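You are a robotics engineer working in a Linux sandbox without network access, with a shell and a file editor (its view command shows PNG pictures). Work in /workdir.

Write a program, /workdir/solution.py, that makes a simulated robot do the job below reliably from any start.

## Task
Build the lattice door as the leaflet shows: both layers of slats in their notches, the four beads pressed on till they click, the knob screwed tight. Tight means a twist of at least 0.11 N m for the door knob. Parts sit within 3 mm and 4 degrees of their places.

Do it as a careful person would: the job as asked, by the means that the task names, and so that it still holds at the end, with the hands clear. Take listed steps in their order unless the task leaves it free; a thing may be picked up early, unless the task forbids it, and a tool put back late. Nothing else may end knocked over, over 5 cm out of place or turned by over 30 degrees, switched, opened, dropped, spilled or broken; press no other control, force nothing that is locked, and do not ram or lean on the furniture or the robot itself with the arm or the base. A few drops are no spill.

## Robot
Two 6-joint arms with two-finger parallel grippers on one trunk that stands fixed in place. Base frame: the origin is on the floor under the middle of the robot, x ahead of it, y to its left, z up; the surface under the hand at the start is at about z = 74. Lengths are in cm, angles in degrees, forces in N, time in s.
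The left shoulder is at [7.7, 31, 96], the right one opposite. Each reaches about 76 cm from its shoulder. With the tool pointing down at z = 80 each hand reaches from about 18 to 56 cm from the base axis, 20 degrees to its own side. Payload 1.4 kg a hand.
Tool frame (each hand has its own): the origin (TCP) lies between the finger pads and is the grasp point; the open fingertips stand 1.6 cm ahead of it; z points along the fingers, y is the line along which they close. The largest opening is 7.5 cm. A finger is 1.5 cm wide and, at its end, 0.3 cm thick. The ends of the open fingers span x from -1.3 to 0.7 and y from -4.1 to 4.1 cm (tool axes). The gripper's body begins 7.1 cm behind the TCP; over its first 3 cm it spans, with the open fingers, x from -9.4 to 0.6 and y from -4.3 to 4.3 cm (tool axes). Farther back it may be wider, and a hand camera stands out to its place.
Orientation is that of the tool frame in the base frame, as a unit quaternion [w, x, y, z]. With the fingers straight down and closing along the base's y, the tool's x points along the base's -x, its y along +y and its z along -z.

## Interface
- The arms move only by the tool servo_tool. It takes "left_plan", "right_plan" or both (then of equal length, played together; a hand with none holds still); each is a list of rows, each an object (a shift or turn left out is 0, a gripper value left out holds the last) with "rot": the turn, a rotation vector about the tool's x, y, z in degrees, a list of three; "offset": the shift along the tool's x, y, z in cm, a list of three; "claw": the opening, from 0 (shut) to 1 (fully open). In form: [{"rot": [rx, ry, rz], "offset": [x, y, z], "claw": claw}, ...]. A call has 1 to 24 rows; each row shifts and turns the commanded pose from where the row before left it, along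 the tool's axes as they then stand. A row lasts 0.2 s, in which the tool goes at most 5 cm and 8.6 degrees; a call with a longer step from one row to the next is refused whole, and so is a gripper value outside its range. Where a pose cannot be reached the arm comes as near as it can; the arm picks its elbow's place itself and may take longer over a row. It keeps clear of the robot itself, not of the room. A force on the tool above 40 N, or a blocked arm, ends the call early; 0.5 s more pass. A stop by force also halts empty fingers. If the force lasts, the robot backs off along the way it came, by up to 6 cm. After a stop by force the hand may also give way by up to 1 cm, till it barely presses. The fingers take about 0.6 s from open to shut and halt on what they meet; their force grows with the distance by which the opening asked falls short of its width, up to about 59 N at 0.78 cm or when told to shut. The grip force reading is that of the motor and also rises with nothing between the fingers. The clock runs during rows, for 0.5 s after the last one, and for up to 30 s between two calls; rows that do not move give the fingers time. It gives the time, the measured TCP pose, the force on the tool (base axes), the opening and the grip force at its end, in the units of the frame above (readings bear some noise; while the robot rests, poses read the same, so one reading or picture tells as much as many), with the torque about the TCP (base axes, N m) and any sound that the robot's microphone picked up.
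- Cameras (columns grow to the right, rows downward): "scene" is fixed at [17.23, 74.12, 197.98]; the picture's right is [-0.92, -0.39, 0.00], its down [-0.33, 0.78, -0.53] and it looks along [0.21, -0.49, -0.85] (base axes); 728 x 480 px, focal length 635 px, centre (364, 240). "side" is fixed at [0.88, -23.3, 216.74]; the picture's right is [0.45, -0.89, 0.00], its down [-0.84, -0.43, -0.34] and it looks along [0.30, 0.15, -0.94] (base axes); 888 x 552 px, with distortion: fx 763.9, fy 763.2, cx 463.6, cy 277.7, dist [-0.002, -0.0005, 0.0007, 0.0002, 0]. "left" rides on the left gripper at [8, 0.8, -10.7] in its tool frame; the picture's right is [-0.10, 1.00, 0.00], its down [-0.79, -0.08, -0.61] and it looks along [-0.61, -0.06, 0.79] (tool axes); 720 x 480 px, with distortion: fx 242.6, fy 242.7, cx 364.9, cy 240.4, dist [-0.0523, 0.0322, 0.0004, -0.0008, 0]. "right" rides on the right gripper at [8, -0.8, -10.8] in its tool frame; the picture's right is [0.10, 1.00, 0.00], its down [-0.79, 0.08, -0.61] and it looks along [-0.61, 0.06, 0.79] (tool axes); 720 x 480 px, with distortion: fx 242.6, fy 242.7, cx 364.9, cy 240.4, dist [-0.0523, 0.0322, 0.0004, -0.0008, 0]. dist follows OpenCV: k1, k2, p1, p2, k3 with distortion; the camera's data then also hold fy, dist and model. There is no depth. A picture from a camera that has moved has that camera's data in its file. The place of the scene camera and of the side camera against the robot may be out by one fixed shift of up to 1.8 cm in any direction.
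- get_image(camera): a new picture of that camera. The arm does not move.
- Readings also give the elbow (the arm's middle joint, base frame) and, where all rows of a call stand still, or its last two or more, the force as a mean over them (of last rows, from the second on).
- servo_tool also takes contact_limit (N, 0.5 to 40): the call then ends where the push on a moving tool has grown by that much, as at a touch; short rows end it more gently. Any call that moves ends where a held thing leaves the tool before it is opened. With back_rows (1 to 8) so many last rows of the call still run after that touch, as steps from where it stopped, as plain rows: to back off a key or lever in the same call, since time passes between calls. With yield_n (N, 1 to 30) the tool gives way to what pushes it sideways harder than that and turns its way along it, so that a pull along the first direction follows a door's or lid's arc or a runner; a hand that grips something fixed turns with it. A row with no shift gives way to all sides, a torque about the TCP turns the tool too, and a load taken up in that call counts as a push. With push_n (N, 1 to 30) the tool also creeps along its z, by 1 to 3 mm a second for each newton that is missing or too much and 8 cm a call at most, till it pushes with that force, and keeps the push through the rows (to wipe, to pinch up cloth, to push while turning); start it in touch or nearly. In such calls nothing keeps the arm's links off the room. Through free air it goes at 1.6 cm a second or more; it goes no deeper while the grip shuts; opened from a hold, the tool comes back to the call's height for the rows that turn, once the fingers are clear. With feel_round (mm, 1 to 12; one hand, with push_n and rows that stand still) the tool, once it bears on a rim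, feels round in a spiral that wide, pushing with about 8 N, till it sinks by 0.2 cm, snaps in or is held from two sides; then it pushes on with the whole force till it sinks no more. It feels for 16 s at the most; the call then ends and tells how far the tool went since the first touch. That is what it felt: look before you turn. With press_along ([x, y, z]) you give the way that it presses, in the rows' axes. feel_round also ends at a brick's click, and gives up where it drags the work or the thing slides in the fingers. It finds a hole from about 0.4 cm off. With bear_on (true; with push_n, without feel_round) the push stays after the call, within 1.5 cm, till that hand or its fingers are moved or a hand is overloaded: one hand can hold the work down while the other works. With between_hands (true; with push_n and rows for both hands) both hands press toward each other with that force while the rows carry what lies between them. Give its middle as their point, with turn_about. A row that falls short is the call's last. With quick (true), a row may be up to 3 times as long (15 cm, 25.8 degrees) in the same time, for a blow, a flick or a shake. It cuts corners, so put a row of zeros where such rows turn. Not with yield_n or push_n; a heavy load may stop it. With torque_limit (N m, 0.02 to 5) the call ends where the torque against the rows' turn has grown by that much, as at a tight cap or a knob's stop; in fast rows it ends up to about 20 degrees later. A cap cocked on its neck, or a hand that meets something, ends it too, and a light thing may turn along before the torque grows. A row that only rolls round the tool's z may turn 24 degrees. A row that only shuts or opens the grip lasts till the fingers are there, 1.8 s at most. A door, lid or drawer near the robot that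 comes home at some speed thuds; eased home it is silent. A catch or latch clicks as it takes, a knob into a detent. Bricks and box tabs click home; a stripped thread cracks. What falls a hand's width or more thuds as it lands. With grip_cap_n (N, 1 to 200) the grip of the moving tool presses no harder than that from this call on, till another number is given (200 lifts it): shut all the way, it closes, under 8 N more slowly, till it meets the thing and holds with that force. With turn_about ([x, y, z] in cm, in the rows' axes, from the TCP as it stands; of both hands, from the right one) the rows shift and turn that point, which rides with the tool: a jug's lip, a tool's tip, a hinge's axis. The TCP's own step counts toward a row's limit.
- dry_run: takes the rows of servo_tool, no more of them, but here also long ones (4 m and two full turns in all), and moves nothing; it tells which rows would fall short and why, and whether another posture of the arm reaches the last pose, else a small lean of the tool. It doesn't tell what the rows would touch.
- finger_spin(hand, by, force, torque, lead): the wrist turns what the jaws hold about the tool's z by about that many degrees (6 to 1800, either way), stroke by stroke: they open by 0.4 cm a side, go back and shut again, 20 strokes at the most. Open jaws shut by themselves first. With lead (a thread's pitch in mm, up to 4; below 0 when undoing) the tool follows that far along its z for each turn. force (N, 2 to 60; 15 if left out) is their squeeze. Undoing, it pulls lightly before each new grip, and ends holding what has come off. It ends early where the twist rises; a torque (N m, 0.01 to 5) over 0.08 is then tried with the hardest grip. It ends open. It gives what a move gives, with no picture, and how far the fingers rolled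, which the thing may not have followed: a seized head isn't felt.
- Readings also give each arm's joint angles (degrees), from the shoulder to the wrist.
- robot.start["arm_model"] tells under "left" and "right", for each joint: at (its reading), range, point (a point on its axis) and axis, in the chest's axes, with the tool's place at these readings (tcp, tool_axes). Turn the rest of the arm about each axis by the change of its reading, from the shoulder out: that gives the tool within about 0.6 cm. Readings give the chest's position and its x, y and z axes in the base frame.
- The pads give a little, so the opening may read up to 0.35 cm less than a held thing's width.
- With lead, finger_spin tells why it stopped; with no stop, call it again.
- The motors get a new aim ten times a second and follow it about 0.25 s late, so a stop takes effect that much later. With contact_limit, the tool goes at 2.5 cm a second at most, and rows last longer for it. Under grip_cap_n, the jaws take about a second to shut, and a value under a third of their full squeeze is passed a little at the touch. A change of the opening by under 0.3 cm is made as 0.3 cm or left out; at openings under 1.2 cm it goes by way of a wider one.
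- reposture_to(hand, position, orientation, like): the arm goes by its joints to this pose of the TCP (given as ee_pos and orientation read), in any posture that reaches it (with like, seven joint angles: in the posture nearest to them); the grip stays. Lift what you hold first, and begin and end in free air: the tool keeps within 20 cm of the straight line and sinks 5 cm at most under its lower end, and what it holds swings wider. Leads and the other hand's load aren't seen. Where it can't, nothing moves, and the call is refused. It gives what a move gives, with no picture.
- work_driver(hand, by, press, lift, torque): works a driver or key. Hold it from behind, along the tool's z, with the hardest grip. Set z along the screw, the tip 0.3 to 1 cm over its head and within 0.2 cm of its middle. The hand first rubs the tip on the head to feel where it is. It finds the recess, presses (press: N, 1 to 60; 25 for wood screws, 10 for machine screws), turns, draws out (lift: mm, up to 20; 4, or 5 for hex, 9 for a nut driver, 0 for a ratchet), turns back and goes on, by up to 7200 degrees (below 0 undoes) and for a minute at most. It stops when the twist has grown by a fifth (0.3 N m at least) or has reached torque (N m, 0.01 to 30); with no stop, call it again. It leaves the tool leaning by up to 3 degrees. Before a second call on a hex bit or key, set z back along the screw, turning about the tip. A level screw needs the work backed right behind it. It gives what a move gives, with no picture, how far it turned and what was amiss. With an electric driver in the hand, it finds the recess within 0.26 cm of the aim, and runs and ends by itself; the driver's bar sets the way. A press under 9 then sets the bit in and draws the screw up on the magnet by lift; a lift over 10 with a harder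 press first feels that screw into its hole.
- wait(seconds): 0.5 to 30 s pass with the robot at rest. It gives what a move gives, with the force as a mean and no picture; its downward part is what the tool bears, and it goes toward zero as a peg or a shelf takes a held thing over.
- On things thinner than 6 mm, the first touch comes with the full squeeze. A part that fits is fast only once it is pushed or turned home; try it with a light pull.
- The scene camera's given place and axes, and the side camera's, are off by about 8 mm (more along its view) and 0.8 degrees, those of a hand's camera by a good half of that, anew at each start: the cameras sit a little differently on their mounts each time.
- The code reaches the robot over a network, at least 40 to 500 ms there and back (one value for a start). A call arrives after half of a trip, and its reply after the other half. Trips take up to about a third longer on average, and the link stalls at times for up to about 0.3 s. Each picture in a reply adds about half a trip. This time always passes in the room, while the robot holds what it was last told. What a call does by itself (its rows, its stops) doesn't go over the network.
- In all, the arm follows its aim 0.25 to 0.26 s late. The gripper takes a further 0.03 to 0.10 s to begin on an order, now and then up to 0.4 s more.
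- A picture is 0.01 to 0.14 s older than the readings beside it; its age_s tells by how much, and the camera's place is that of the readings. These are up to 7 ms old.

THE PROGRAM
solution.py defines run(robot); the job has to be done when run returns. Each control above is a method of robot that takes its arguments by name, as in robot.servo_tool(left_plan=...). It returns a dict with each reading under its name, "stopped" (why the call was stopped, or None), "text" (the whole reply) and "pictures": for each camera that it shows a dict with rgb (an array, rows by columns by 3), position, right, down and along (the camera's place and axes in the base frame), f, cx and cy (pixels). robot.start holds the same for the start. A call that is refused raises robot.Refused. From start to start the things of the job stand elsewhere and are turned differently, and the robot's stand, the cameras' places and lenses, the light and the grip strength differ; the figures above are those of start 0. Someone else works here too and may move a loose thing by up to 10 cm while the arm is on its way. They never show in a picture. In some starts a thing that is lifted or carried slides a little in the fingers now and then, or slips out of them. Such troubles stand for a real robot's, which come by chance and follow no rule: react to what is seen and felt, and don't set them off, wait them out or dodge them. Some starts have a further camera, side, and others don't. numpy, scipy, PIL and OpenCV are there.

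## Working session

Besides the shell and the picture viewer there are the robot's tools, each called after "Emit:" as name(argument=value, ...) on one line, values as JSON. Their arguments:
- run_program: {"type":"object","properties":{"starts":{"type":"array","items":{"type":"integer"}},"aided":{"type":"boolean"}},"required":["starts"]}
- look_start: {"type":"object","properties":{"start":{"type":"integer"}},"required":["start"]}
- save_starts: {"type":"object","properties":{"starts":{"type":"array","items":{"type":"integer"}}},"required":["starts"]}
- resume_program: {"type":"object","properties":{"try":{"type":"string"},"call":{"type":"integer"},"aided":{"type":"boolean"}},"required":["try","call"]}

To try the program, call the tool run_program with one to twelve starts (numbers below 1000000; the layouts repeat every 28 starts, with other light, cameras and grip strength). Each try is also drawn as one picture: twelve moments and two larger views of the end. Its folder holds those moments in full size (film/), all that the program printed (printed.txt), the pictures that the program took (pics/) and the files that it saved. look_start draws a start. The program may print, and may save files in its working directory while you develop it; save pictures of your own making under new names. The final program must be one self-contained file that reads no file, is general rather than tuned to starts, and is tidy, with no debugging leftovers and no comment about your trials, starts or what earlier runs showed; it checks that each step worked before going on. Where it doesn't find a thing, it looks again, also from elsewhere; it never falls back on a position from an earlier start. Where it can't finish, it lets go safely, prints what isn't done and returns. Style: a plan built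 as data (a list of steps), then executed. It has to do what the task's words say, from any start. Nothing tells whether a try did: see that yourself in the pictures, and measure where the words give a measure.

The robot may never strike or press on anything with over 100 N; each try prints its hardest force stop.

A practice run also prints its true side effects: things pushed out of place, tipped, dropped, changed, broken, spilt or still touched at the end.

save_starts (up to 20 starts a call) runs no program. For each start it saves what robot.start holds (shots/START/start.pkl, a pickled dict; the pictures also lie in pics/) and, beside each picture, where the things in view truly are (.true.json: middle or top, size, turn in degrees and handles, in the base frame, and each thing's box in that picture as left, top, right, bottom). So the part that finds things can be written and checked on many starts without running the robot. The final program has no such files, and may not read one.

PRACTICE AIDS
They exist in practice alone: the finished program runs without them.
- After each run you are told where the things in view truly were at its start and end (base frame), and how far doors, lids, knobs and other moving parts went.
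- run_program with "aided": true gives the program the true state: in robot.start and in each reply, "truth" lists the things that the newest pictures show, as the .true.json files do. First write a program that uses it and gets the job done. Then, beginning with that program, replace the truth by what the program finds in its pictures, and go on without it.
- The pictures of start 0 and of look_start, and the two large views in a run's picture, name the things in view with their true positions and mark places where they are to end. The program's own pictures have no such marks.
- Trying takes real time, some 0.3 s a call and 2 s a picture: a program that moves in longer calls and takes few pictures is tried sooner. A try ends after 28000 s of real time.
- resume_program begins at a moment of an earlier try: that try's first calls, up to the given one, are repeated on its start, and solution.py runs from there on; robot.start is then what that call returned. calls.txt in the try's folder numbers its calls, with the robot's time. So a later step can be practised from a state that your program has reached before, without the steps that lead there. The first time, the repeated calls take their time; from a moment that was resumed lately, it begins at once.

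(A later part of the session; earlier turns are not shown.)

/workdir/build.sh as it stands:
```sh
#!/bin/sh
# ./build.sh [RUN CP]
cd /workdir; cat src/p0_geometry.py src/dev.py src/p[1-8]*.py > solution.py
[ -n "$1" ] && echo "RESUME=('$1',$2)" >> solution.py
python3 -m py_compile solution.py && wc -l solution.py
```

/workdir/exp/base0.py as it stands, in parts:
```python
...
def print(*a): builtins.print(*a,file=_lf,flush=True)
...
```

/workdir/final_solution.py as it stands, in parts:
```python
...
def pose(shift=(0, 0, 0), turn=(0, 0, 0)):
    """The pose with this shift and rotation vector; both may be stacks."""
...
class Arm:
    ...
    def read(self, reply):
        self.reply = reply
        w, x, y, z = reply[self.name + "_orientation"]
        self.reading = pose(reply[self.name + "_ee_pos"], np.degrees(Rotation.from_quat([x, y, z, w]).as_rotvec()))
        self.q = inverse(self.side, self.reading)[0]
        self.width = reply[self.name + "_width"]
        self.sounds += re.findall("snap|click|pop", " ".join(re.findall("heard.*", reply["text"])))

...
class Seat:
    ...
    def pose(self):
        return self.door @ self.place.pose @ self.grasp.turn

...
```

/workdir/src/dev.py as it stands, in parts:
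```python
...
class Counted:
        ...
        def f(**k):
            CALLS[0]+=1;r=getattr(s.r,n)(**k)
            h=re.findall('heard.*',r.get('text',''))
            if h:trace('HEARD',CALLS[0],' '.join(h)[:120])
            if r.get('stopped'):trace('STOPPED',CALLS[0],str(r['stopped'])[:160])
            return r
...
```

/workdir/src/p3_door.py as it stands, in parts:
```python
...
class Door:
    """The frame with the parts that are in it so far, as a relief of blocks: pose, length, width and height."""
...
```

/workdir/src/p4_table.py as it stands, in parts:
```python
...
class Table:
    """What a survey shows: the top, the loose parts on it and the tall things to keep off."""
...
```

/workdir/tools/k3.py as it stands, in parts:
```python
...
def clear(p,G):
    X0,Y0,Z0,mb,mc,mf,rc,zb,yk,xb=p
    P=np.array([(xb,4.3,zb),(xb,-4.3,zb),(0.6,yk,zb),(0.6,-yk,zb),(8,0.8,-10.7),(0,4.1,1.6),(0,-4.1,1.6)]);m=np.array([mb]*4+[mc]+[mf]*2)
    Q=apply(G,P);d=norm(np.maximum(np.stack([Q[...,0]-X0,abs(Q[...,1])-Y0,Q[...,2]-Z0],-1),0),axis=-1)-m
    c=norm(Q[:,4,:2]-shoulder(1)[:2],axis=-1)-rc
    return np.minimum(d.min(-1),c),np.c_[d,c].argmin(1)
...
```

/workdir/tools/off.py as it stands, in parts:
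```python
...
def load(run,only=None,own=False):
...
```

View /workdir/v/edge.png

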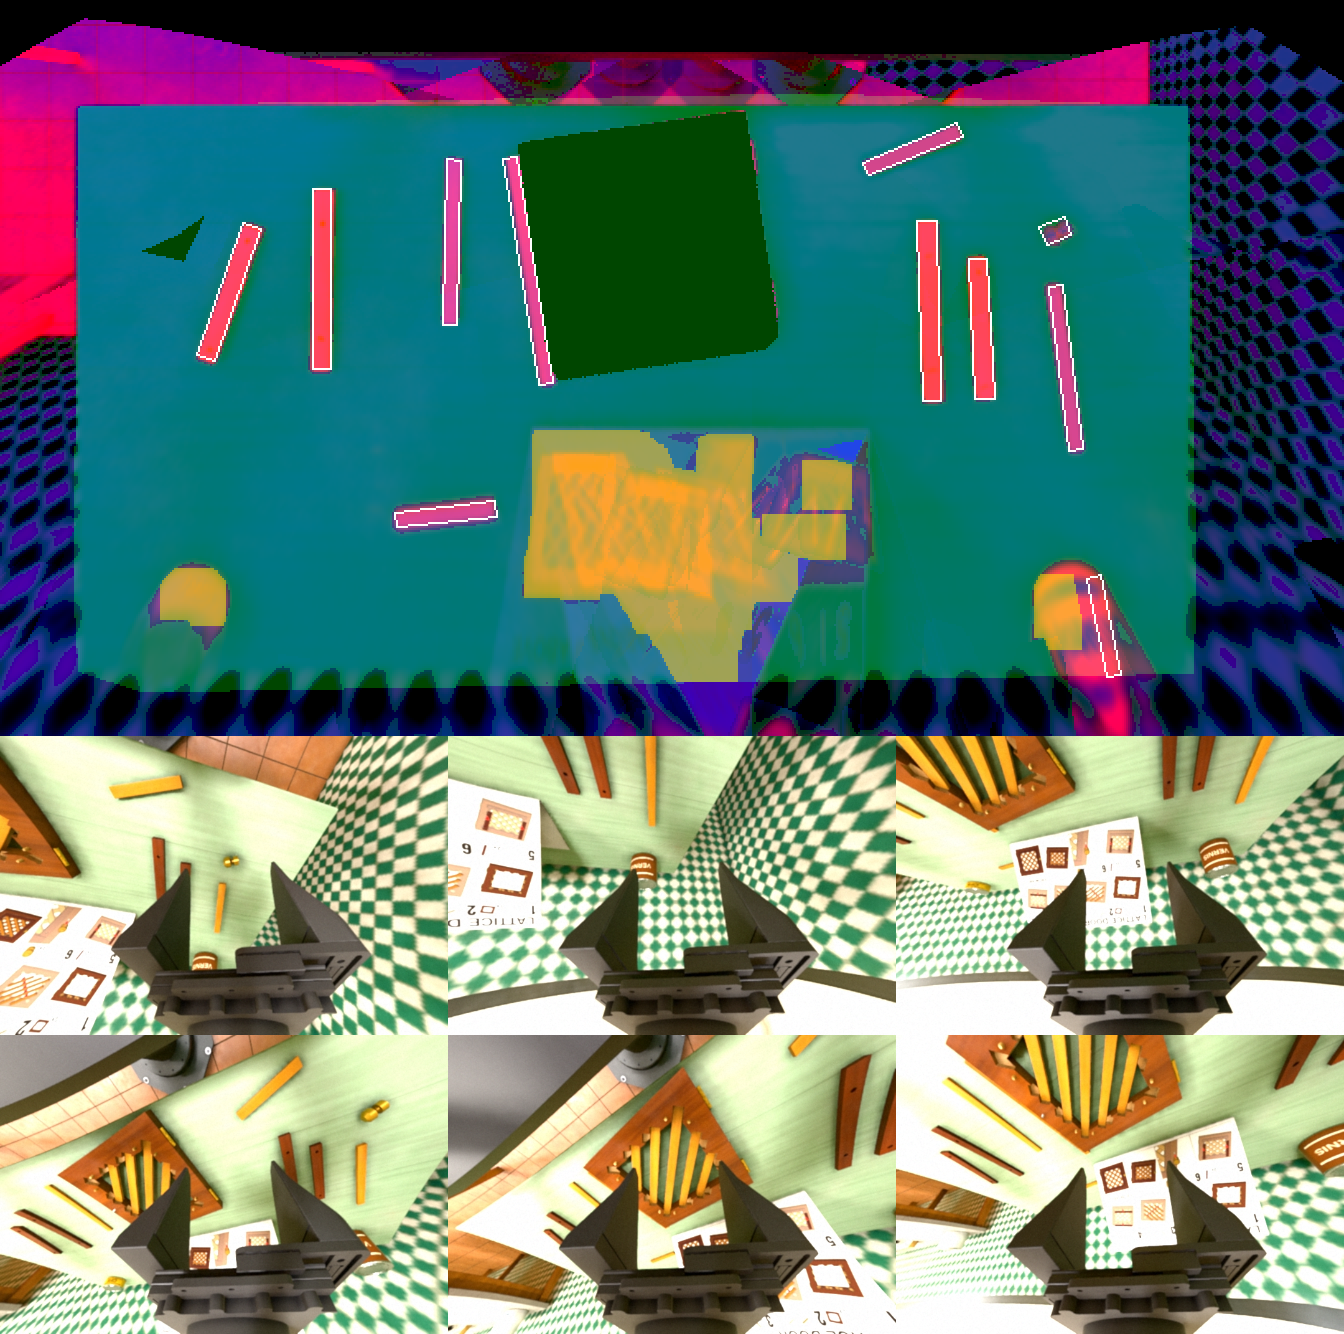

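View /workdir/v/a.png

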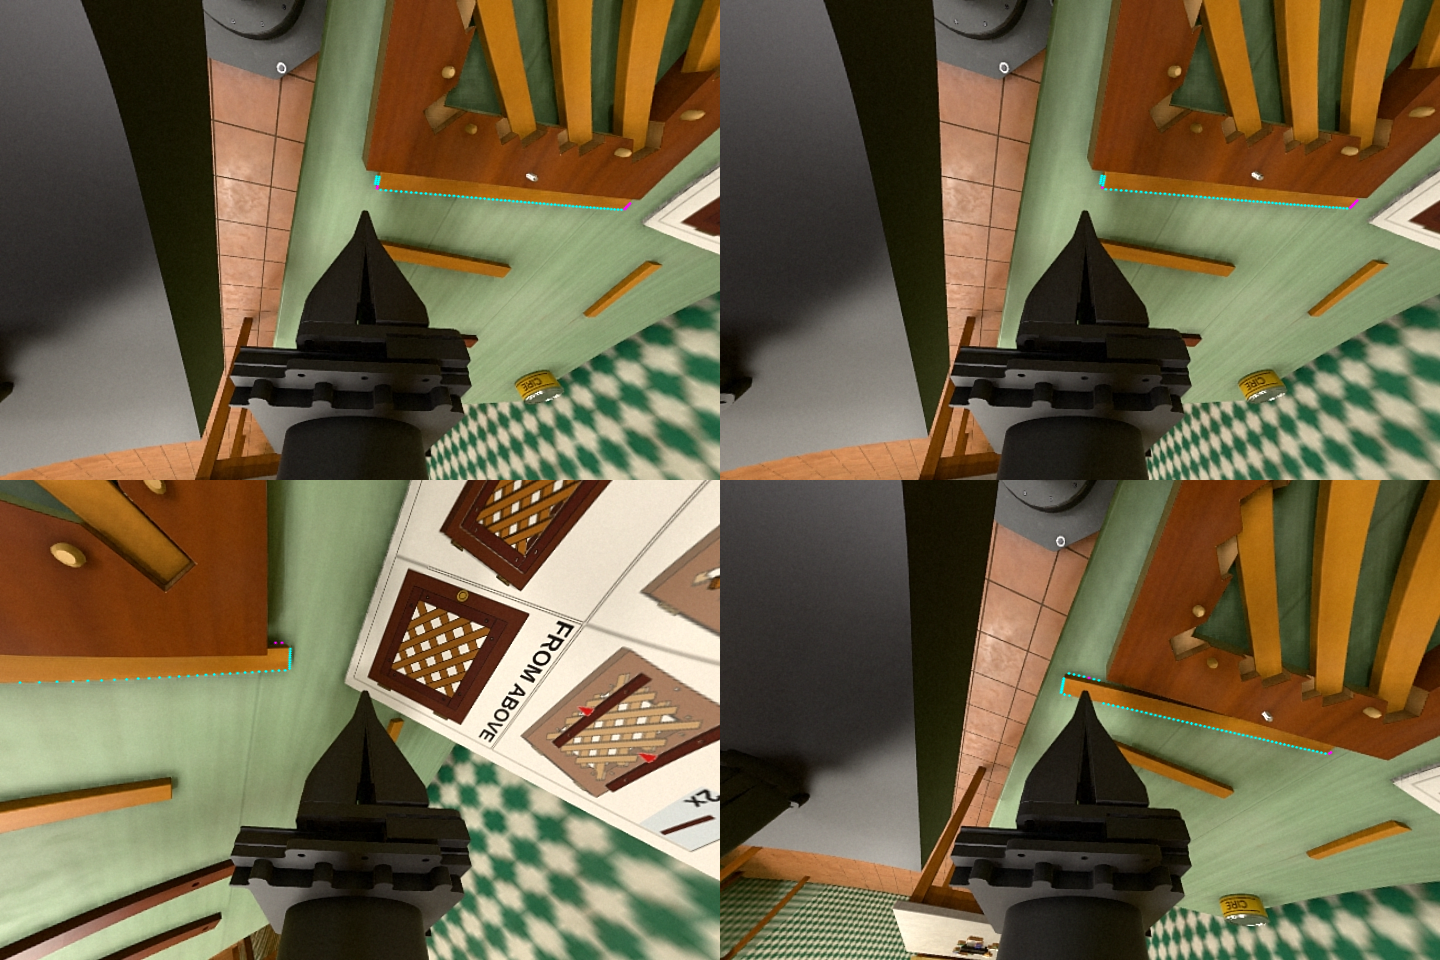

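```bash
cd /workdir && cat > exp/tab.py <<'E'
exec(open('/workdir/tools/off.py').read())
import os
K=[]
def trace(*a):
    if a[0]=='knob fit':K.append(round(a[4],2))
runs=sorted(r for r in glob.glob('/workdir/runs/0[34]*_start*') if os.path.exists(r+'/cp_0.pkl') and r.split('/')[-1][:3] in('034','035','036','038','039','040','042','046'))
for run in runs[int(sys.argv[1])::2]:
        L=open(run+'/log.txt').read().split('CHECKPOINT')[0]
        if 'TROUBLE' in L: continue
        arms,views=load(run,only=range(1,30))
        d=pickle.load(open(run+'/cp_0.pkl','rb'))
        for a,e in zip(arms,d['errors']):a.errors=e
        door=Door();door.pose=d['door']
        wide=[v for v in views if v.name=='left'][:6]+[v for v in views if v.name=='right'][:6]
        K.clear();t0=time.time();t=Table(wide,door)
        miss=[k[0] for k,p in d['parts'] if not any(f.kind.name==k[0] and norm(f.pose[:2,3]-p[:2,3])<0.6 for f in t.parts)]
        print(run[-12:],len(t.parts),miss,K,'tall %.0f/%.0f'%((t.to_tall==0).sum()/16,(d['table']['to_tall']==0).sum()/16),'top',int((t.top^d['table']['top']).sum()/16),'%.0fs'%(time.time()-t0),flush=True)
E
(python3 exp/tab.py 0 > /tmp/r1.txt 2>&1 & python3 exp/tab.py 1 > /tmp/r2.txt 2>&1; wait); cat /tmp/r1.txt /tmp/r2.txt | sort
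```

```text
035_start111 15 [] [1.63] tall 1204/1205 top 0 3s
035_start112 15 [] [1.68] tall 1235/1235 top 0 3s
035_start113 15 [] [1.63] tall 1304/1304 top 0 3s
035_start114 15 [] [1.64] tall 1154/1154 top 0 3s
035_start115 15 [] [1.69] tall 1256/1256 top 0 3s
035_start116 15 [] [1.64] tall 1218/1218 top 0 3s
035_start117 15 [] [1.6] tall 1484/1482 top 0 3s
035_start118 15 [] [1.58] tall 1274/1278 top 0 3s
035_start119 15 [] [1.62] tall 1224/1223 top 0 3s
035_start124 15 [] [1.58] tall 1272/1272 top 0 3s
035_start127 15 [] [1.65] tall 1160/1160 top 0 3s
035_start129 15 [] [1.63] tall 1302/1302 top 0 3s
036_start100 15 [] [1.65] tall 1205/1207 top 0 3s
036_start102 15 [] [1.59] tall 1318/1318 top 0 4s
036_start103 15 [] [1.66] tall 1311/1311 top 0 3s
036_start104 15 [] [1.57] tall 1206/1206 top 0 3s
036_start105 15 [] [1.59] tall 1168/1128 top 0 3s
036_start120 15 [] [1.63] tall 1075/1077 top 0 3s
036_start121 15 [] [1.62] tall 1234/1234 top 0 3s
036_start122 15 [] [1.58] tall 1227/1227 top 0 3s
036_start123 15 [] [1.66] tall 1292/1296 top 0 3s
036_start125 15 [] [1.52] tall 1136/1138 top 0 3s
036_start126 15 [] [1.66] tall 1200/1200 top 0 3s
036_start152 15 [] [1.59] tall 1324/1324 top 0 3s
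038_start106 15 [] [1.59] tall 1174/1174 top 0 3s
038_start107 15 [] [1.57] tall 1259/1259 top 0 3s
038_start108 15 [] [1.68] tall 1244/1242 top 0 3s
038_start109 15 [] [1.69] tall 1187/1187 top 0 3s
038_start110 15 [] [1.61] tall 1018/1018 top 0 3s
038_start131 15 [] [1.72] tall 1307/1307 top 0 3s
038_start180 15 [] [1.64] tall 1290/1290 top 0 3s
039_start200 15 [] [1.65] tall 1165/1165 top 0 4s
039_start201 15 [] [1.63] tall 1447/1446 top 0 3s
039_start202 15 [] [1.6] tall 1285/1285 top 0 3s
039_start203 15 [] [1.58] tall 1200/1200 top 0 3s
039_start204 15 [] [1.62] tall 1066/1067 top 0 3s
039_start205 15 [] [1.63] tall 1240/1240 top 0 4s
039_start206 15 [] [1.6] tall 1274/1276 top 0 3s
039_start207 15 [] [1.67] tall 1186/1186 top 0 3s
039_start208 15 [] [1.59] tall 1318/1318 top 0 3s
039_start209 15 [] [1.54] tall 1237/1238 top 0 3s
039_start210 15 [] [1.66] tall 1192/1192 top 0 3s
039_start211 15 [] [1.67] tall 1161/1159 top 0 3s
040_start205 15 [] [1.63] tall 1260/1261 top 0 4s
040_start207 15 [] [1.68] tall 1277/1277 top 0 3s
040_start212 15 [] [1.64] tall 1251/1250 top 0 3s
040_start213 15 [] [1.62] tall 1301/1300 top 0 3s
040_start214 15 [] [1.57] tall 1308/1308 top 0 3s
040_start215 15 [] [1.65] tall 1310/1311 top 0 3s
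040_start216 15 [] [1.58] tall 1202/1202 top 0 3s
040_start217 15 [] [1.54] tall 1183/1184 top 0 3s
040_start218 15 [] [1.61] tall 1205/1205 top 0 3s
040_start219 15 [] [1.61] tall 1264/1264 top 0 3s
040_start220 15 [] [1.67] tall 1277/1277 top 0 3s
040_start221 15 [] [1.61] tall 1168/1168 top 0 4s
042_start222 15 [] [1.61] tall 1034/1033 top 0 3s
042_start224 15 [] [1.63] tall 1197/1197 top 0 4s
042_start225 15 [] [1.64] tall 1307/1306 top 0 4s
042_start226 15 [] [1.6] tall 1145/1145 top 0 4s
042_start227 15 [] [1.67] tall 1269/1269 top 0 4s
042_start228 15 [] [0.14, 0.4, 0.09, 0.37, 0.18, 1.61] tall 1219/1219 top 0 4s
042_start229 15 [] [1.63] tall 1461/1460 top 0 3s
042_start230 15 [] [1.57] tall 1279/1279 top 0 3s
042_start231 15 [] [1.62] tall 1194/1194 top 0 3s
042_start232 15 [] [1.61] tall 1071/1074 top 0 4s
042_start233 15 [] [1.66] tall 1296/1296 top 8 4s
```

```bash
cd /workdir && ./build.sh && tail -2 solution.py
```

```text
2033 solution.py
        print("The lattice door is built.")
    carry_out(Step("clear the hands", Bench.withdraw), bench, troubles)
```

Emit:
run_program(starts=[324,325,326,327,328,329,330,331,332,333,334,335])

```text
start 324: the program ran to its end; ended at 1721 s after 858 calls; force stops 0; side effects: none; picture: runs/051_start324/film.png
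truly, at the start (base frame, cm): door frame middle [44.4, 4.4, 75.8], turned 95.0 degrees; long slat middle [52.3, 23.8, 74.4], turned 4.0 degrees; medium slat middle [59.2, 56.2, 74.4], turned -34.0 degrees; medium slat middle [57.9, 32.8, 74.4], turned 8.0 degrees; short slat middle [38.9, 36.7, 74.4], turned 4.0 degrees; short slat middle [27.6, 44.2, 74.4], turned 98.0 degrees; long slat middle [46.8, -14.0, 74.4], turned 2.0 degrees; medium slat middle [48.2, -18.0, 74.4], turned 0.0 degrees; medium slat middle [63.6, -24.3, 74.4], turned -164.0 degrees; short slat middle [43.2, -23.7, 74.4], turned 12.0 degrees; short slat middle [34.2, -33.2, 74.4], turned -41.0 degrees; long bead middle [49.3, 42.8, 74.5], turned -2.0 degrees; short bead middle [71.9, 41.1, 74.5], turned 78.0 degrees; long bead middle [46.7, -47.4, 74.5], turned -25.0 degrees; short bead middle [63.0, -32.7, 74.5], turned -98.0 degrees; door knob middle [37.1, 30.8, 75.2], turned 99.0 degrees
truly, at the end (base frame, cm): door frame middle [41.5, 3.9, 75.8], turned 96.0 degrees; long slat middle [41.5, 3.5, 75.2], turned -39.0 degrees; medium slat middle [38.3, 6.0, 76.1], turned 51.0 degrees; medium slat middle [44.0, 6.7, 75.2], turned -39.0 degrees; short slat middle [46.5, 9.8, 75.2], turned -39.0 degrees; short slat middle [35.2, 8.6, 76.1], turned 51.0 degrees; long slat middle [41.5, 3.5, 76.1], turned 51.0 degrees; medium slat middle [39.0, 0.4, 75.2], turned -39.0 degrees; medium slat middle [44.6, 1.0, 76.1], turned -129.0 degrees; short slat middle [47.7, -1.5, 76.1], turned 51.0 degrees; short slat middle [36.4, -2.7, 75.2], turned -39.0 degrees; long bead middle [51.4, 4.6, 77.1], turned -84.0 degrees; short bead middle [40.4, 13.5, 77.1], turned 96.0 degrees; long bead middle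 [31.6, 2.5, 77.1], turned 96.0 degrees; short bead middle [42.6, -6.4, 77.1], turned -84.0 degrees; door knob middle [42.8, -9.2, 78.3], turned 53.0 degrees
lay one upper long slat: the upper long slat does not lie in its notches
lay one upper medium slat: the upper medium slat does not lie in its notches
The lattice door is built.

start 325: the program ran to its end; ended at 1208 s after 673 calls; force stops 0; side effects: none; picture: runs/051_start325/film.png
truly, at the start (base frame, cm): door frame middle [45.4, 0.7, 75.8], turned -92.0 degrees; long slat middle [42.6, 18.7, 74.4], turned 2.0 degrees; medium slat middle [34.8, 22.7, 74.4], turned 0.0 degrees; medium slat middle [49.9, 27.9, 74.4], turned 3.0 degrees; short slat middle [30.0, 33.5, 74.4], turned -130.0 degrees; short slat middle [48.4, 32.1, 74.4], turned 2.0 degrees; long slat middle [40.8, -18.6, 74.4], turned -4.0 degrees; medium slat middle [55.1, -23.9, 74.4], turned -176.0 degrees; medium slat middle [43.1, -28.8, 74.4], turned -4.0 degrees; short slat middle [28.9, -33.8, 74.4], turned 179.0 degrees; short slat middle [52.9, -46.0, 74.4], turned -36.0 degrees; long bead middle [56.9, 38.0, 74.5], turned 6.0 degrees; short bead middle [42.1, 47.7, 74.5], turned 114.0 degrees; long bead middle [67.9, -35.3, 74.5], turned -1.0 degrees; short bead middle [36.7, -39.0, 74.5], turned -85.0 degrees; door knob middle [43.8, 56.7, 75.2], turned 169.0 degrees
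truly, at the end (base frame, cm): door frame middle [41.7, 0.7, 75.8], turned -91.0 degrees; long slat middle [41.6, 1.0, 75.2], turned -46.0 degrees; medium slat middle [38.8, 3.8, 76.1], turned 44.0 degrees; medium slat middle [44.5, 3.8, 75.2], turned -46.0 degrees; short slat middle [36.0, 6.7, 76.1], turned -136.0 degrees; short slat middle [47.4, 6.6, 75.2], turned -46.0 degrees; long slat middle [41.6, 1.0, 76.1], turned 44.0 degrees; medium slat middle [44.4, -1.9, 76.1], turned -136.0 degrees; medium slat middle [38.8, -1.8, 75.2], turned -46.0 degrees; short slat middle [35.9, -4.6, 75.2], turned 134.0 degrees; short slat middle [47.2, -4.8, 76.1], turned 45.0 degrees; long bead middle [31.7, 1.1, 77.1], turned -91.0 degrees; short bead middle [41.8, 11.0, 77.1], turned 89.0 degrees; long bead middle [51.7, 0.9, 77.1], turned 89.0 degrees; short bead middle [41.5, -9.0, 77.1], turned -91.0 degrees; door knob middle [41.8, 13.8, 78.3], turned 36.0 degrees
The lattice door is built.

start 326: the program ran to its end; ended at 1648 s after 799 calls; force stops 0; side effects: none; picture: runs/051_start326/film.png
truly, at the start (base frame, cm): door frame middle [50.1, -13.8, 75.8], turned -92.0 degrees; long slat middle [51.5, 41.3, 74.4], turned -173.0 degrees; medium slat middle [43.7, 7.6, 74.4], turned -14.0 degrees; medium slat middle [45.5, 14.0, 74.4], turned -3.0 degrees; short slat middle [36.1, 33.4, 74.4], turned -22.0 degrees; short slat middle [56.0, 18.0, 74.4], turned 0.0 degrees; long slat middle [49.6, -33.9, 74.4], turned 3.0 degrees; medium slat middle [46.0, -39.0, 74.4], turned 0.0 degrees; medium slat middle [54.1, -42.5, 74.4], turned -180.0 degrees; short slat middle [38.4, -48.6, 74.4], turned -21.0 degrees; short slat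 middle [62.9, -47.5, 74.4], turned 7.0 degrees; long bead middle [51.3, 22.5, 74.5], turned 1.0 degrees; short bead middle [55.9, 32.3, 74.5], turned 90.0 degrees; long bead middle [56.8, -62.1, 74.5], turned 5.0 degrees; short bead middle [42.1, -55.7, 74.5], turned 88.0 degrees; door knob middle [30.0, 24.9, 75.2], turned -166.0 degrees
truly, at the end (base frame, cm): door frame middle [42.2, -12.3, 75.8], turned -92.0 degrees; long slat middle [42.2, -12.1, 75.2], turned 133.0 degrees; medium slat middle [44.9, -15.0, 76.1], turned 43.0 degrees; medium slat middle [45.1, -9.3, 75.2], turned -47.0 degrees; short slat middle [36.7, -6.2, 76.1], turned 43.0 degrees; short slat middle [48.0, -6.5, 75.2], turned -47.0 degrees; long slat middle [42.2, -12.0, 76.1], turned 43.0 degrees; medium slat middle [39.4, -9.1, 76.1], turned 43.0 degrees; medium slat middle [39.3, -14.7, 75.2], turned 133.0 degrees; short slat middle [36.3, -17.4, 75.2], turned -47.0 degrees; short slat middle [47.6, -17.8, 76.1], turned 43.0 degrees; long bead middle [32.2, -11.7, 77.1], turned -92.0 degrees; short bead middle [42.5, -2.0, 77.1], turned 88.0 degrees; long bead middle [52.2, -12.3, 77.1], turned 88.0 degrees; short bead middle [41.9, -22.0, 77.1], turned 88.0 degrees; door knob middle [42.6, 0.8, 78.3], turned -140.0 degrees
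lay one upper long slat: stopped in row 4 (right hand): the held thing left the tool; the commanded pose is now the measured one
press on one short bead: stopped in row 6 (right hand): the held thing left the tool; the commanded pose is now the measured one
The lattice door is built.

start 327: the program ran to its end; ended at 1852 s after 967 calls; force stops 0; side effects: none; picture: runs/051_start327/film.png
truly, at the start (base frame, cm): door frame middle [46.3, -8.8, 75.8], turned -179.0 degrees; long slat middle [50.1, 12.5, 74.4], turned -5.0 degrees; medium slat middle [28.8, 3.7, 74.4], turned 90.0 degrees; medium slat middle [52.9, 18.4, 74.4], turned -3.0 degrees; short slat middle [30.7, 25.9, 74.4], turned 119.0 degrees; short slat middle [65.8, 23.7, 74.4], turned 0.0 degrees; long slat middle [45.9, -28.3, 74.4], turned 6.0 degrees; medium slat middle [48.7, -34.2, 74.4], turned 5.0 degrees; medium slat middle [66.7, -41.7, 74.4], turned 10.0 degrees; short slat middle [47.4, -40.9, 74.4], turned 0.0 degrees; short slat middle [65.8, -59.4, 74.4], turned 1.0 degrees; long bead middle [48.0, 28.0, 74.5], turned 0.0 degrees; short bead middle [61.4, 38.7, 74.5], turned 80.0 degrees; long bead middle [48.0, -48.0, 74.5], turned 0.0 degrees; short bead middle [50.3, -52.5, 74.5], turned -87.0 degrees; door knob middle [43.4, 23.7, 75.2], turned 173.0 degrees
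truly, at the end (base frame, cm): door frame middle [38.6, -28.2, 75.8], turned -178.0 degrees; long slat middle [38.9, -28.1, 76.1], turned -43.0 degrees; medium slat middle [36.0, -25.5, 75.2], turned 47.0 degrees; medium slat middle [41.7, -25.2, 76.1], turned -43.0 degrees; short slat middle [33.1, -22.7, 75.2], turned 47.0 degrees; short slat middle [44.4, -22.2, 76.1], turned -43.0 degrees; long slat middle [38.9, -28.2, 75.2], turned 47.0 degrees; medium slat middle [41.9, -30.8, 75.2], turned 47.0 degrees; medium slat middle [36.2, -31.0, 76.1], turned -43.0 degrees; short slat middle [44.8, -33.5, 75.2], turned 47.0 degrees; short slat middle [33.5, -34.0, 76.1], turned -43.0 degrees; long bead middle [38.6, -18.2, 77.1], turned 2.0 degrees; short bead middle [29.0, -28.6, 77.1], turned 3.0 degrees; long bead middle [39.4, -38.2, 77.1], turned 2.0 degrees; short bead middle [48.9, -27.8, 77.1], turned 2.0 degrees; door knob middle [51.7, -27.7, 78.3], turned 131.0 degrees
lay one lower medium slat: stopped in row 6 (right hand): the held thing left the tool; the commanded pose is now the measured one
press on one short bead: the short bead does not click
The lattice door is built.

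start 328: the program ran to its end; ended at 1219 s after 714 calls; force stops 0; side effects: none; picture: runs/051_start328/film.png
truly, at the start (base frame, cm): door frame middle [48.0, -10.9, 75.8], turned -90.0 degrees; long slat middle [37.8, 9.9, 74.4], turned 178.0 degrees; medium slat middle [43.1, 14.3, 74.4], turned 1.0 degrees; medium slat middle [43.2, 19.1, 74.4], turned 2.0 degrees; short slat middle [29.1, 19.5, 74.4], turned -88.0 degrees; short slat middle [52.4, 23.9, 74.4], turned 2.0 degrees; long slat middle [53.7, -29.8, 74.4], turned -178.0 degrees; medium slat middle [43.4, -34.3, 74.4], turned -3.0 degrees; medium slat middle [44.6, -39.7, 74.4], turned -4.0 degrees; short slat middle [46.9, -57.2, 74.4], turned -85.0 degrees; short slat middle [51.5, -44.7, 74.4], turned 178.0 degrees; long bead middle [44.6, 28.7, 74.5], turned -1.0 degrees; short bead middle [46.6, 35.3, 74.5], turned -80.0 degrees; long bead middle [36.2, -54.6, 74.5], turned -97.0 degrees; short bead middle [26.4, -38.9, 74.5], turned 6.0 degrees; door knob middle [68.2, 23.0, 75.2], turned 173.0 degrees
truly, at the end (base frame, cm): door frame middle [42.1, -10.4, 75.8], turned -92.0 degrees; long slat middle [42.1, -10.0, 76.1], turned -137.0 degrees; medium slat middle [39.2, -12.8, 75.2], turned -47.0 degrees; medium slat middle [45.0, -7.3, 75.2], turned -47.0 degrees; short slat middle [36.6, -4.2, 76.1], turned 43.0 degrees; short slat middle [48.0, -4.6, 75.2], turned -47.0 degrees; long slat middle [42.0, -10.0, 75.2], turned 133.0 degrees; medium slat middle [44.8, -12.9, 76.1], turned 43.0 degrees; medium slat middle [39.4, -7.1, 76.1], turned 43.0 degrees; short slat middle [47.6, -15.9, 76.1], turned 43.0 degrees; short slat middle [36.2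, -15.5, 75.2], turned 133.0 degrees; long bead middle [32.1, -9.7, 77.1], turned -92.0 degrees; short bead middle [42.4, 0.0, 77.1], turned -92.0 degrees; long bead middle [52.1, -10.4, 77.1], turned 88.0 degrees; short bead middle [41.8, -20.0, 77.1], turned 88.0 degrees; door knob middle [42.5, 2.8, 78.3], turned -103.0 degrees
The lattice door is built.

start 329: the program ran to its end; ended at 1651 s after 826 calls; force stops 0; side effects: none; picture: runs/051_start329/film.png
truly, at the start (base frame, cm): door frame middle [53.5, -8.0, 75.8], turned -91.0 degrees; long slat middle [49.3, 12.0, 74.4], turned -7.0 degrees; medium slat middle [42.1, 45.6, 74.4], turned -10.0 degrees; medium slat middle [56.8, 18.5, 74.4], turned 7.0 degrees; short slat middle [33.4, 29.0, 74.4], turned 95.0 degrees; short slat middle [61.0, 23.0, 74.4], turned 0.0 degrees; long slat middle [50.7, -29.1, 74.4], turned -3.0 degrees; medium slat middle [52.1, -34.3, 74.4], turned 2.0 degrees; medium slat middle [54.0, -38.5, 74.4], turned 0.0 degrees; short slat middle [47.4, -48.1, 74.4], turned 2.0 degrees; short slat middle [66.0, -43.4, 74.4], turned 13.0 degrees; long bead middle [53.5, 27.7, 74.5], turned 5.0 degrees; short bead middle [68.1, 43.0, 74.5], turned 69.0 degrees; long bead middle [45.6, -54.2, 74.5], turned -7.0 degrees; short bead middle [73.7, -54.3, 74.5], turned 53.0 degrees; door knob middle [40.1, 34.8, 75.2], turned -175.0 degrees
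truly, at the end (base frame, cm): door frame middle [43.9, -6.8, 75.8], turned -91.0 degrees; long slat middle [43.9, -6.4, 75.2], turned -46.0 degrees; medium slat middle [46.8, -3.7, 75.2], turned -46.0 degrees; medium slat middle [41.0, -9.2, 75.2], turned -46.0 degrees; short slat middle [38.4, -0.6, 76.1], turned 44.0 degrees; short slat middle [49.7, -0.9, 75.2], turned -46.0 degrees; long slat middle [43.9, -6.5, 76.1], turned 44.0 degrees; medium slat middle [41.1, -3.6, 76.1], turned 43.0 degrees; medium slat middle [46.7, -9.4, 76.1], turned 44.0 degrees; short slat middle [38.1, -12.0, 75.2], turned -46.0 degrees; short slat middle [49.4, -12.3, 76.1], turned 44.0 degrees; long bead middle [33.9, -6.2, 77.1], turned -91.0 degrees; short bead middle [44.1, 3.5, 77.1], turned 89.0 degrees; long bead middle [53.9, -6.7, 77.1], turned 89.0 degrees; short bead middle [43.7, -16.5, 77.1], turned 89.0 degrees; door knob middle [44.2, 6.3, 78.3], turned -81.0 degrees
lay one lower short slat: the short slat has slid in the fingers
The lattice door is built.

start 330: the program ran to its end; ended at 1926 s after 1085 calls; force stops 0; side effects: none; picture: runs/051_start330/film.png
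truly, at the start (base frame, cm): door frame middle [41.9, 0.6, 75.8], turned -6.0 degrees; long slat middle [51.8, 24.1, 74.4], turned 1.0 degrees; medium slat middle [68.7, 32.2, 74.4], turned 178.0 degrees; medium slat middle [45.6, 28.7, 74.4], turned -1.0 degrees; short slat middle [41.2, 33.0, 74.4], turned -3.0 degrees; short slat middle [63.6, 8.3, 74.4], turned 70.0 degrees; long slat middle [43.5, -22.5, 74.4], turned -1.0 degrees; medium slat middle [30.3, -35.7, 74.4], turned -95.0 degrees; medium slat middle [44.7, -28.2, 74.4], turned 178.0 degrees; short slat middle [40.9, -37.5, 74.4], turned -17.0 degrees; short slat middle [64.5, -28.0, 74.4], turned 3.0 degrees; long bead middle [49.0, 37.7, 74.5], turned 3.0 degrees; short bead middle [68.5, 46.2, 74.5], turned -117.0 degrees; long bead middle [58.4, -52.3, 74.5], turned 24.0 degrees; short bead middle [61.5, -38.2, 74.5], turned -95.0 degrees; door knob middle [41.5, 53.8, 75.2], turned 113.0 degrees
truly, at the end (base frame, cm): door frame middle [41.5, 0.9, 75.8], turned -5.0 degrees; long slat middle [41.1, 1.0, 76.1], turned -50.0 degrees; medium slat middle [44.2, 3.5, 76.1], turned 129.0 degrees; medium slat middle [38.6, 4.0, 75.2], turned 40.0 degrees; short slat middle [36.0, 7.2, 75.2], turned 39.0 degrees; short slat middle [47.3, 6.1, 76.1], turned -51.0 degrees; long slat middle [41.1, 1.0, 75.2], turned 40.0 degrees; medium slat middle [38.1, -1.6, 76.1], turned 129.0 degrees; medium slat middle [43.7, -2.2, 75.2], turned -140.0 degrees; short slat middle [46.2, -5.2, 75.2], turned 40.0 degrees; short slat middle [35.0, -4.2, 76.1], turned 130.0 degrees; long bead middle [42.1, 10.9, 77.1], turned -6.0 degrees; short bead middle [51.1, 0.0, 77.1], turned 175.0 degrees; long bead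 middle [40.2, -9.0, 77.1], turned -5.0 degrees; short bead middle [31.2, 1.9, 77.1], turned -5.0 degrees; door knob middle [38.3, 32.0, 75.6], turned 121.0 degrees
lay one lower medium slat: stopped in row 5 (left hand): the held thing left the tool; the commanded pose is now the measured one
lay one upper short slat: the short slat has slid in the fingers
press on one short bead: the short bead has slid in the fingers
screw the knob tight: stopped in row 6 (left hand): the held thing left the tool; the commanded pose is now the measured one
screw the knob tight: the knob does not find its stud
screw the knob tight: the fingers missed the knob
screw the knob tight: the fingers missed the knob
screw the knob tight: the fingers missed the knob
screw the knob tight: the fingers missed the knob
screw the knob tight: the fingers missed the knob
screw the knob tight: the fingers missed the knob
screw the knob tight: the fingers missed the knob
screw the knob tight: the fingers missed the knob
Not done: screw the knob tight

start 331: the program ran to its end; ended at 1433 s after 782 calls; force stops 0; side effects: none; picture: runs/051_start331/film.png
truly, at the start (base frame, cm): door frame middle [46.4, -11.6, 75.8], turned -92.0 degrees; long slat middle [40.8, 9.8, 74.4], turned 1.0 degrees; medium slat middle [41.0, 14.0, 74.4], turned 0.0 degrees; medium slat middle [45.8, 6.3, 74.4], turned 179.0 degrees; short slat middle [30.2, 21.7, 74.4], turned 8.0 degrees; short slat middle [53.2, 20.5, 74.4], turned -20.0 degrees; long slat middle [41.6, -29.4, 74.4], turned -1.0 degrees; medium slat middle [41.0, -34.0, 74.4], turned 0.0 degrees; medium slat middle [45.9, -38.2, 74.4], turned -179.0 degrees; short slat middle [33.0, -44.8, 74.4], turned 1.0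 degrees; short slat middle [49.8, -44.5, 74.4], turned 3.0 degrees; long bead middle [41.1, 28.6, 74.5], turned -6.0 degrees; short bead middle [44.6, 40.9, 74.5], turned -103.0 degrees; long bead middle [43.3, -49.2, 74.5], turned -4.0 degrees; short bead middle [54.0, -63.9, 74.5], turned 44.0 degrees; door knob middle [29.4, 35.8, 75.2], turned 138.0 degrees
truly, at the end (base frame, cm): door frame middle [41.8, -11.0, 75.8], turned -92.0 degrees; long slat middle [41.8, -10.6, 76.1], turned 43.0 degrees; medium slat middle [44.8, -7.9, 75.2], turned -47.0 degrees; medium slat middle [44.6, -13.5, 76.1], turned -137.0 degrees; short slat middle [36.4, -4.8, 76.1], turned 43.0 degrees; short slat middle [47.7, -5.1, 75.2], turned -47.0 degrees; long slat middle [41.9, -10.6, 75.2], turned -47.0 degrees; medium slat middle [39.1, -7.7, 76.1], turned 43.0 degrees; medium slat middle [38.9, -13.3, 75.2], turned 134.0 degrees; short slat middle [36.0, -16.1, 75.2], turned -47.0 degrees; short slat middle [47.3, -16.5, 76.1], turned 43.0 degrees; long bead middle [31.9, -10.4, 77.1], turned -92.0 degrees; short bead middle [42.1, -0.6, 77.1], turned -92.0 degrees; long bead middle [51.8, -10.9, 77.1], turned 88.0 degrees; short bead middle [41.6, -20.6, 77.1], turned 89.0 degrees; door knob middle [42.2, 2.2, 78.3], turned -53.0 degrees
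lay one lower medium slat: stopped in row 8 (right hand): the held thing left the tool; the commanded pose is now the measured one
lay one upper medium slat: the medium slat has slid in the fingers
The lattice door is built.

start 332: the program ran to its end; ended at 1768 s after 931 calls; force stops 0; side effects: none; picture: runs/051_start332/film.png
truly, at the start (base frame, cm): door frame middle [51.7, 0.9, 75.8], turned -90.0 degrees; long slat middle [50.7, 19.4, 74.4], turned 4.0 degrees; medium slat middle [50.7, 24.4, 74.4], turned -1.0 degrees; medium slat middle [54.7, 29.7, 74.4], turned 1.0 degrees; short slat middle [45.5, 41.7, 74.4], turned 85.0 degrees; short slat middle [70.0, 37.6, 74.4], turned -152.0 degrees; long slat middle [52.9, -19.2, 74.4], turned 3.0 degrees; medium slat middle [49.4, -23.5, 74.4], turned 0.0 degrees; medium slat middle [47.1, -29.0, 74.4], turned -2.0 degrees; short slat middle [44.8, -36.1, 74.4], turned 161.0 degrees; short slat middle [66.5, -33.1, 74.4], turned 59.0 degrees; long bead middle [34.0, 37.9, 74.5], turned -82.0 degrees; short bead middle [60.2, 52.5, 74.5], turned -141.0 degrees; long bead middle [55.2, -42.8, 74.5], turned 5.0 degrees; short bead middle [59.5, -54.1, 74.5], turned -96.0 degrees; door knob middle [53.3, 33.9, 75.2], turned -172.0 degrees
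truly, at the end (base frame, cm): door frame middle [43.7, 0.5, 75.8], turned -89.0 degrees; long slat middle [43.6, 0.9, 75.2], turned -44.0 degrees; medium slat middle [46.4, 3.7, 75.2], turned -44.0 degrees; medium slat middle [40.8, 3.6, 76.1], turned 46.0 degrees; short slat middle [49.3, 6.6, 75.2], turned -44.0 degrees; short slat middle [37.9, 6.4, 76.1], turned -134.0 degrees; long slat middle [43.6, 0.9, 76.1], turned 46.0 degrees; medium slat middle [46.6, -2.0, 76.1], turned 46.0 degrees; medium slat middle [40.8, -2.0, 75.2], turned -44.0 degrees; short slat middle [38.0, -4.9, 75.2], turned 136.0 degrees; short slat middle [49.4, -4.8, 76.1], turned 46.0 degrees; long bead middle [33.7, 0.7, 77.1], turned 91.0 degrees; short bead middle [43.8, -9.2, 77.1], turned -89.0 degrees; long bead middle [53.7, 0.9, 77.1], turned 91.0 degrees; short bead middle [43.5, 10.8, 77.1], turned -89.0 degrees; door knob middle [43.5, 13.6, 78.3], turned -94.0 degrees
lay one upper short slat: the short slat has slid in the fingers
The lattice door is built.

start 333: the program ran to its end; ended at 1935 s after 980 calls; force stops 0; side effects: none; picture: runs/051_start333/film.png
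truly, at the start (base frame, cm): door frame middle [56.5, 6.1, 75.8], turned -94.0 degrees; long slat middle [55.3, 24.8, 74.4], turned -2.0 degrees; medium slat middle [52.1, 29.1, 74.4], turned -2.0 degrees; medium slat middle [52.2, 34.1, 74.4], turned -1.0 degrees; short slat middle [48.9, 39.7, 74.4], turned 5.0 degrees; short slat middle [67.6, 41.9, 74.4], turned -90.0 degrees; long slat middle [50.8, -13.5, 74.4], turned 5.0 degrees; medium slat middle [52.2, -18.6, 74.4], turned 0.0 degrees; medium slat middle [50.0, -23.0, 74.4], turned 2.0 degrees; short slat middle [37.3, 5.7, 74.4], turned -101.0 degrees; short slat middle [69.0, -17.4, 74.4], turned -84.0 degrees; long bead middle [49.8, 45.8, 74.5], turned -171.0 degrees; short bead middle [56.3, 61.3, 74.5], turned 75.0 degrees; long bead middle [46.7, -39.8, 74.5], turned 95.0 degrees; short bead middle [61.2, -39.6, 74.5], turned -134.0 degrees; door knob middle [34.0, 33.3, 75.2], turned 136.0 degrees
truly, at the end (base frame, cm): door frame middle [44.8, 6.6, 75.8], turned -94.0 degrees; long slat middle [44.8, 6.9, 75.2], turned -49.0 degrees; medium slat middle [47.8, 9.6, 75.2], turned -49.0 degrees; medium slat middle [41.8, 4.3, 75.2], turned -49.0 degrees; short slat middle [38.8, 1.6, 75.2], turned -49.0 degrees; short slat middle [39.6, 12.9, 76.1], turned 41.0 degrees; long slat middle [44.8, 6.9, 76.1], turned 41.0 degrees; medium slat middle [47.4, 3.8, 76.1], turned 41.0 degrees; medium slat middle [42.2, 9.9, 76.1], turned 41.0 degrees; short slat middle [50.9, 12.2, 75.2], turned -49.0 degrees; short slat middle [50.1, 0.9, 76.1], turned -139.0 degrees; long bead middle [54.8, 6.2, 77.1], turned 86.0 degrees; short bead middle [45.5, 16.9, 77.1], turned 86.0 degrees; long bead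 middle [34.9, 7.6, 77.1], turned -94.0 degrees; short bead middle [44.1, -3.1, 77.1], turned -94.0 degrees; door knob middle [45.7, 19.7, 78.3], turned 0.0 degrees
lay one lower short slat: the short slat has slid in the fingers
lay one upper long slat: stopped in row 6 (right hand): the held thing left the tool; the commanded pose is now the measured one
lay one upper medium slat: stopped in row 6 (right hand): the held thing left the tool; the commanded pose is now the measured one
lay one upper medium slat: stopped in row 6 (right hand): the held thing left the tool; the commanded pose is now the measured one
The lattice door is built.

start 334: the program ran to its end; ended at 1645 s after 891 calls; force stops 0; side effects: none; picture: runs/051_start334/film.png
truly, at the start (base frame, cm): door frame middle [56.5, -5.2, 75.8], turned -15.0 degrees; long slat middle [53.0, 14.5, 74.4], turned 0.0 degrees; medium slat middle [51.4, 18.5, 74.4], turned -2.0 degrees; medium slat middle [52.9, 24.0, 74.4], turned 3.0 degrees; short slat middle [49.2, 41.3, 74.4], turned -8.0 degrees; short slat middle [70.0, 25.0, 74.4], turned -129.0 degrees; long slat middle [53.0, -24.5, 74.4], turned 0.0 degrees; medium slat middle [50.7, -28.5, 74.4], turned 177.0 degrees; medium slat middle [72.4, -34.4, 74.4], turned 158.0 degrees; short slat middle [41.4, -55.0, 74.4], turned 113.0 degrees; short slat middle [70.5, -52.2, 74.4], turned 105.0 degrees; long bead middle [56.6, 34.5, 74.5], turned 4.0 degrees; short bead middle [64.7, 47.9, 74.5], turned 101.0 degrees; long bead middle [48.9, -41.3, 74.5], turned 4.0 degrees; short bead middle [55.4, -57.2, 74.5], turned 180.0 degrees; door knob middle [35.9, 49.4, 75.2], turned -171.0 degrees
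truly, at the end (base frame, cm): door frame middle [44.7, -1.6, 75.8], turned -17.0 degrees; long slat middle [44.3, -1.5, 76.1], turned -62.0 degrees; medium slat middle [42.5, 2.0, 75.2], turned 28.0 degrees; medium slat middle [40.8, -3.4, 76.1], turned -62.0 degrees; short slat middle [40.6, 5.6, 75.2], turned 28.0 degrees; short slat middle [51.4, 2.3, 76.1], turned 118.0 degrees; long slat middle [44.4, -1.5, 75.2], turned 28.0 degrees; medium slat middle [46.2, -5.1, 75.2], turned -152.0 degrees; medium slat middle [47.9, 0.4, 76.1], turned 118.0 degrees; short slat middle [48.2, -8.6, 75.2], turned -152.0 degrees; short slat middle [37.4, -5.3, 76.1], turned -62.0 degrees; long bead middle [47.3, 8.1, 77.1], turned -17.0 degrees; short bead middle [34.8, 1.4, 77.1], turned -17.0 degrees; long bead middle [41.5, -11.1, 77.1], turned -17.0 degrees; short bead middle [54.0, -4.4, 77.1], turned -17.0 degrees; door knob middle [32.2, 2.2, 78.3], turned -3.0 degrees
press on one short bead: stopped in row 9 (left hand): the held thing left the tool; the commanded pose is now the measured one
press on one short bead: the short bead has slid in the fingers
The lattice door is built.

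start 335: the program ran to its end; ended at 2102 s after 1021 calls; force stops 0; side effects: none; picture: runs/051_start335/film.png
truly, at the start (base frame, cm): door frame middle [36.2, -3.2, 75.8], turned -180.0 degrees; long slat middle [47.7, 14.6, 74.4], turned -1.0 degrees; medium slat middle [41.0, 19.0, 74.4], turned 0.0 degrees; medium slat middle [24.3, 34.7, 74.4], turned -95.0 degrees; short slat middle [47.5, 49.3, 74.4], turned 62.0 degrees; short slat middle [42.1, 26.3, 74.4], turned 161.0 degrees; long slat middle [40.6, -24.6, 74.4], turned 1.0 degrees; medium slat middle [43.8, -28.9, 74.4], turned 2.0 degrees; medium slat middle [45.1, -33.5, 74.4], turned -3.0 degrees; short slat middle [35.5, -42.6, 74.4], turned -139.0 degrees; short slat middle [48.2, -57.5, 74.4], turned -149.0 degrees; long bead middle [50.3, 34.1, 74.5], turned -179.0 degrees; short bead middle [48.0, 38.2, 74.5], turned -90.0 degrees; long bead middle [62.7, -27.0, 74.5], turned 93.0 degrees; short bead middle [54.1, -44.5, 74.5], turned -71.0 degrees; door knob middle [29.8, 26.1, 75.2], turned -42.0 degrees
truly, at the end (base frame, cm): door frame middle [39.2, -19.1, 75.8], turned -179.0 degrees; long slat middle [39.5, -19.0, 76.1], turned -44.0 degrees; medium slat middle [42.3, -16.2, 76.1], turned -44.0 degrees; medium slat middle [36.6, -16.3, 75.2], turned -134.0 degrees; short slat middle [45.0, -13.3, 76.1], turned -44.0 degrees; short slat middle [33.7, -13.6, 75.2], turned -134.0 degrees; long slat middle [39.5, -19.1, 75.2], turned 46.0 degrees; medium slat middle [36.7, -21.9, 76.1], turned -44.0 degrees; medium slat middle [42.4, -21.9, 75.2], turned 46.0 degrees; short slat middle [33.9, -24.8, 76.1], turned 136.0 degrees; short slat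 middle [45.2, -24.6, 75.2], turned -134.0 degrees; long bead middle [39.6, -29.1, 77.1], turned -179.0 degrees; short bead middle [29.5, -19.3, 77.1], turned -179.0 degrees; long bead middle [39.3, -9.1, 77.1], turned -179.0 degrees; short bead middle [49.5, -19.0, 77.1], turned 1.0 degrees; door knob middle [52.3, -18.9, 78.3], turned 74.0 degrees
lay one lower short slat: the fingers missed the short slat
lay one upper medium slat: the medium slat has slid in the fingers
press on one short bead: the short bead does not find its pins
The lattice door is built.
```

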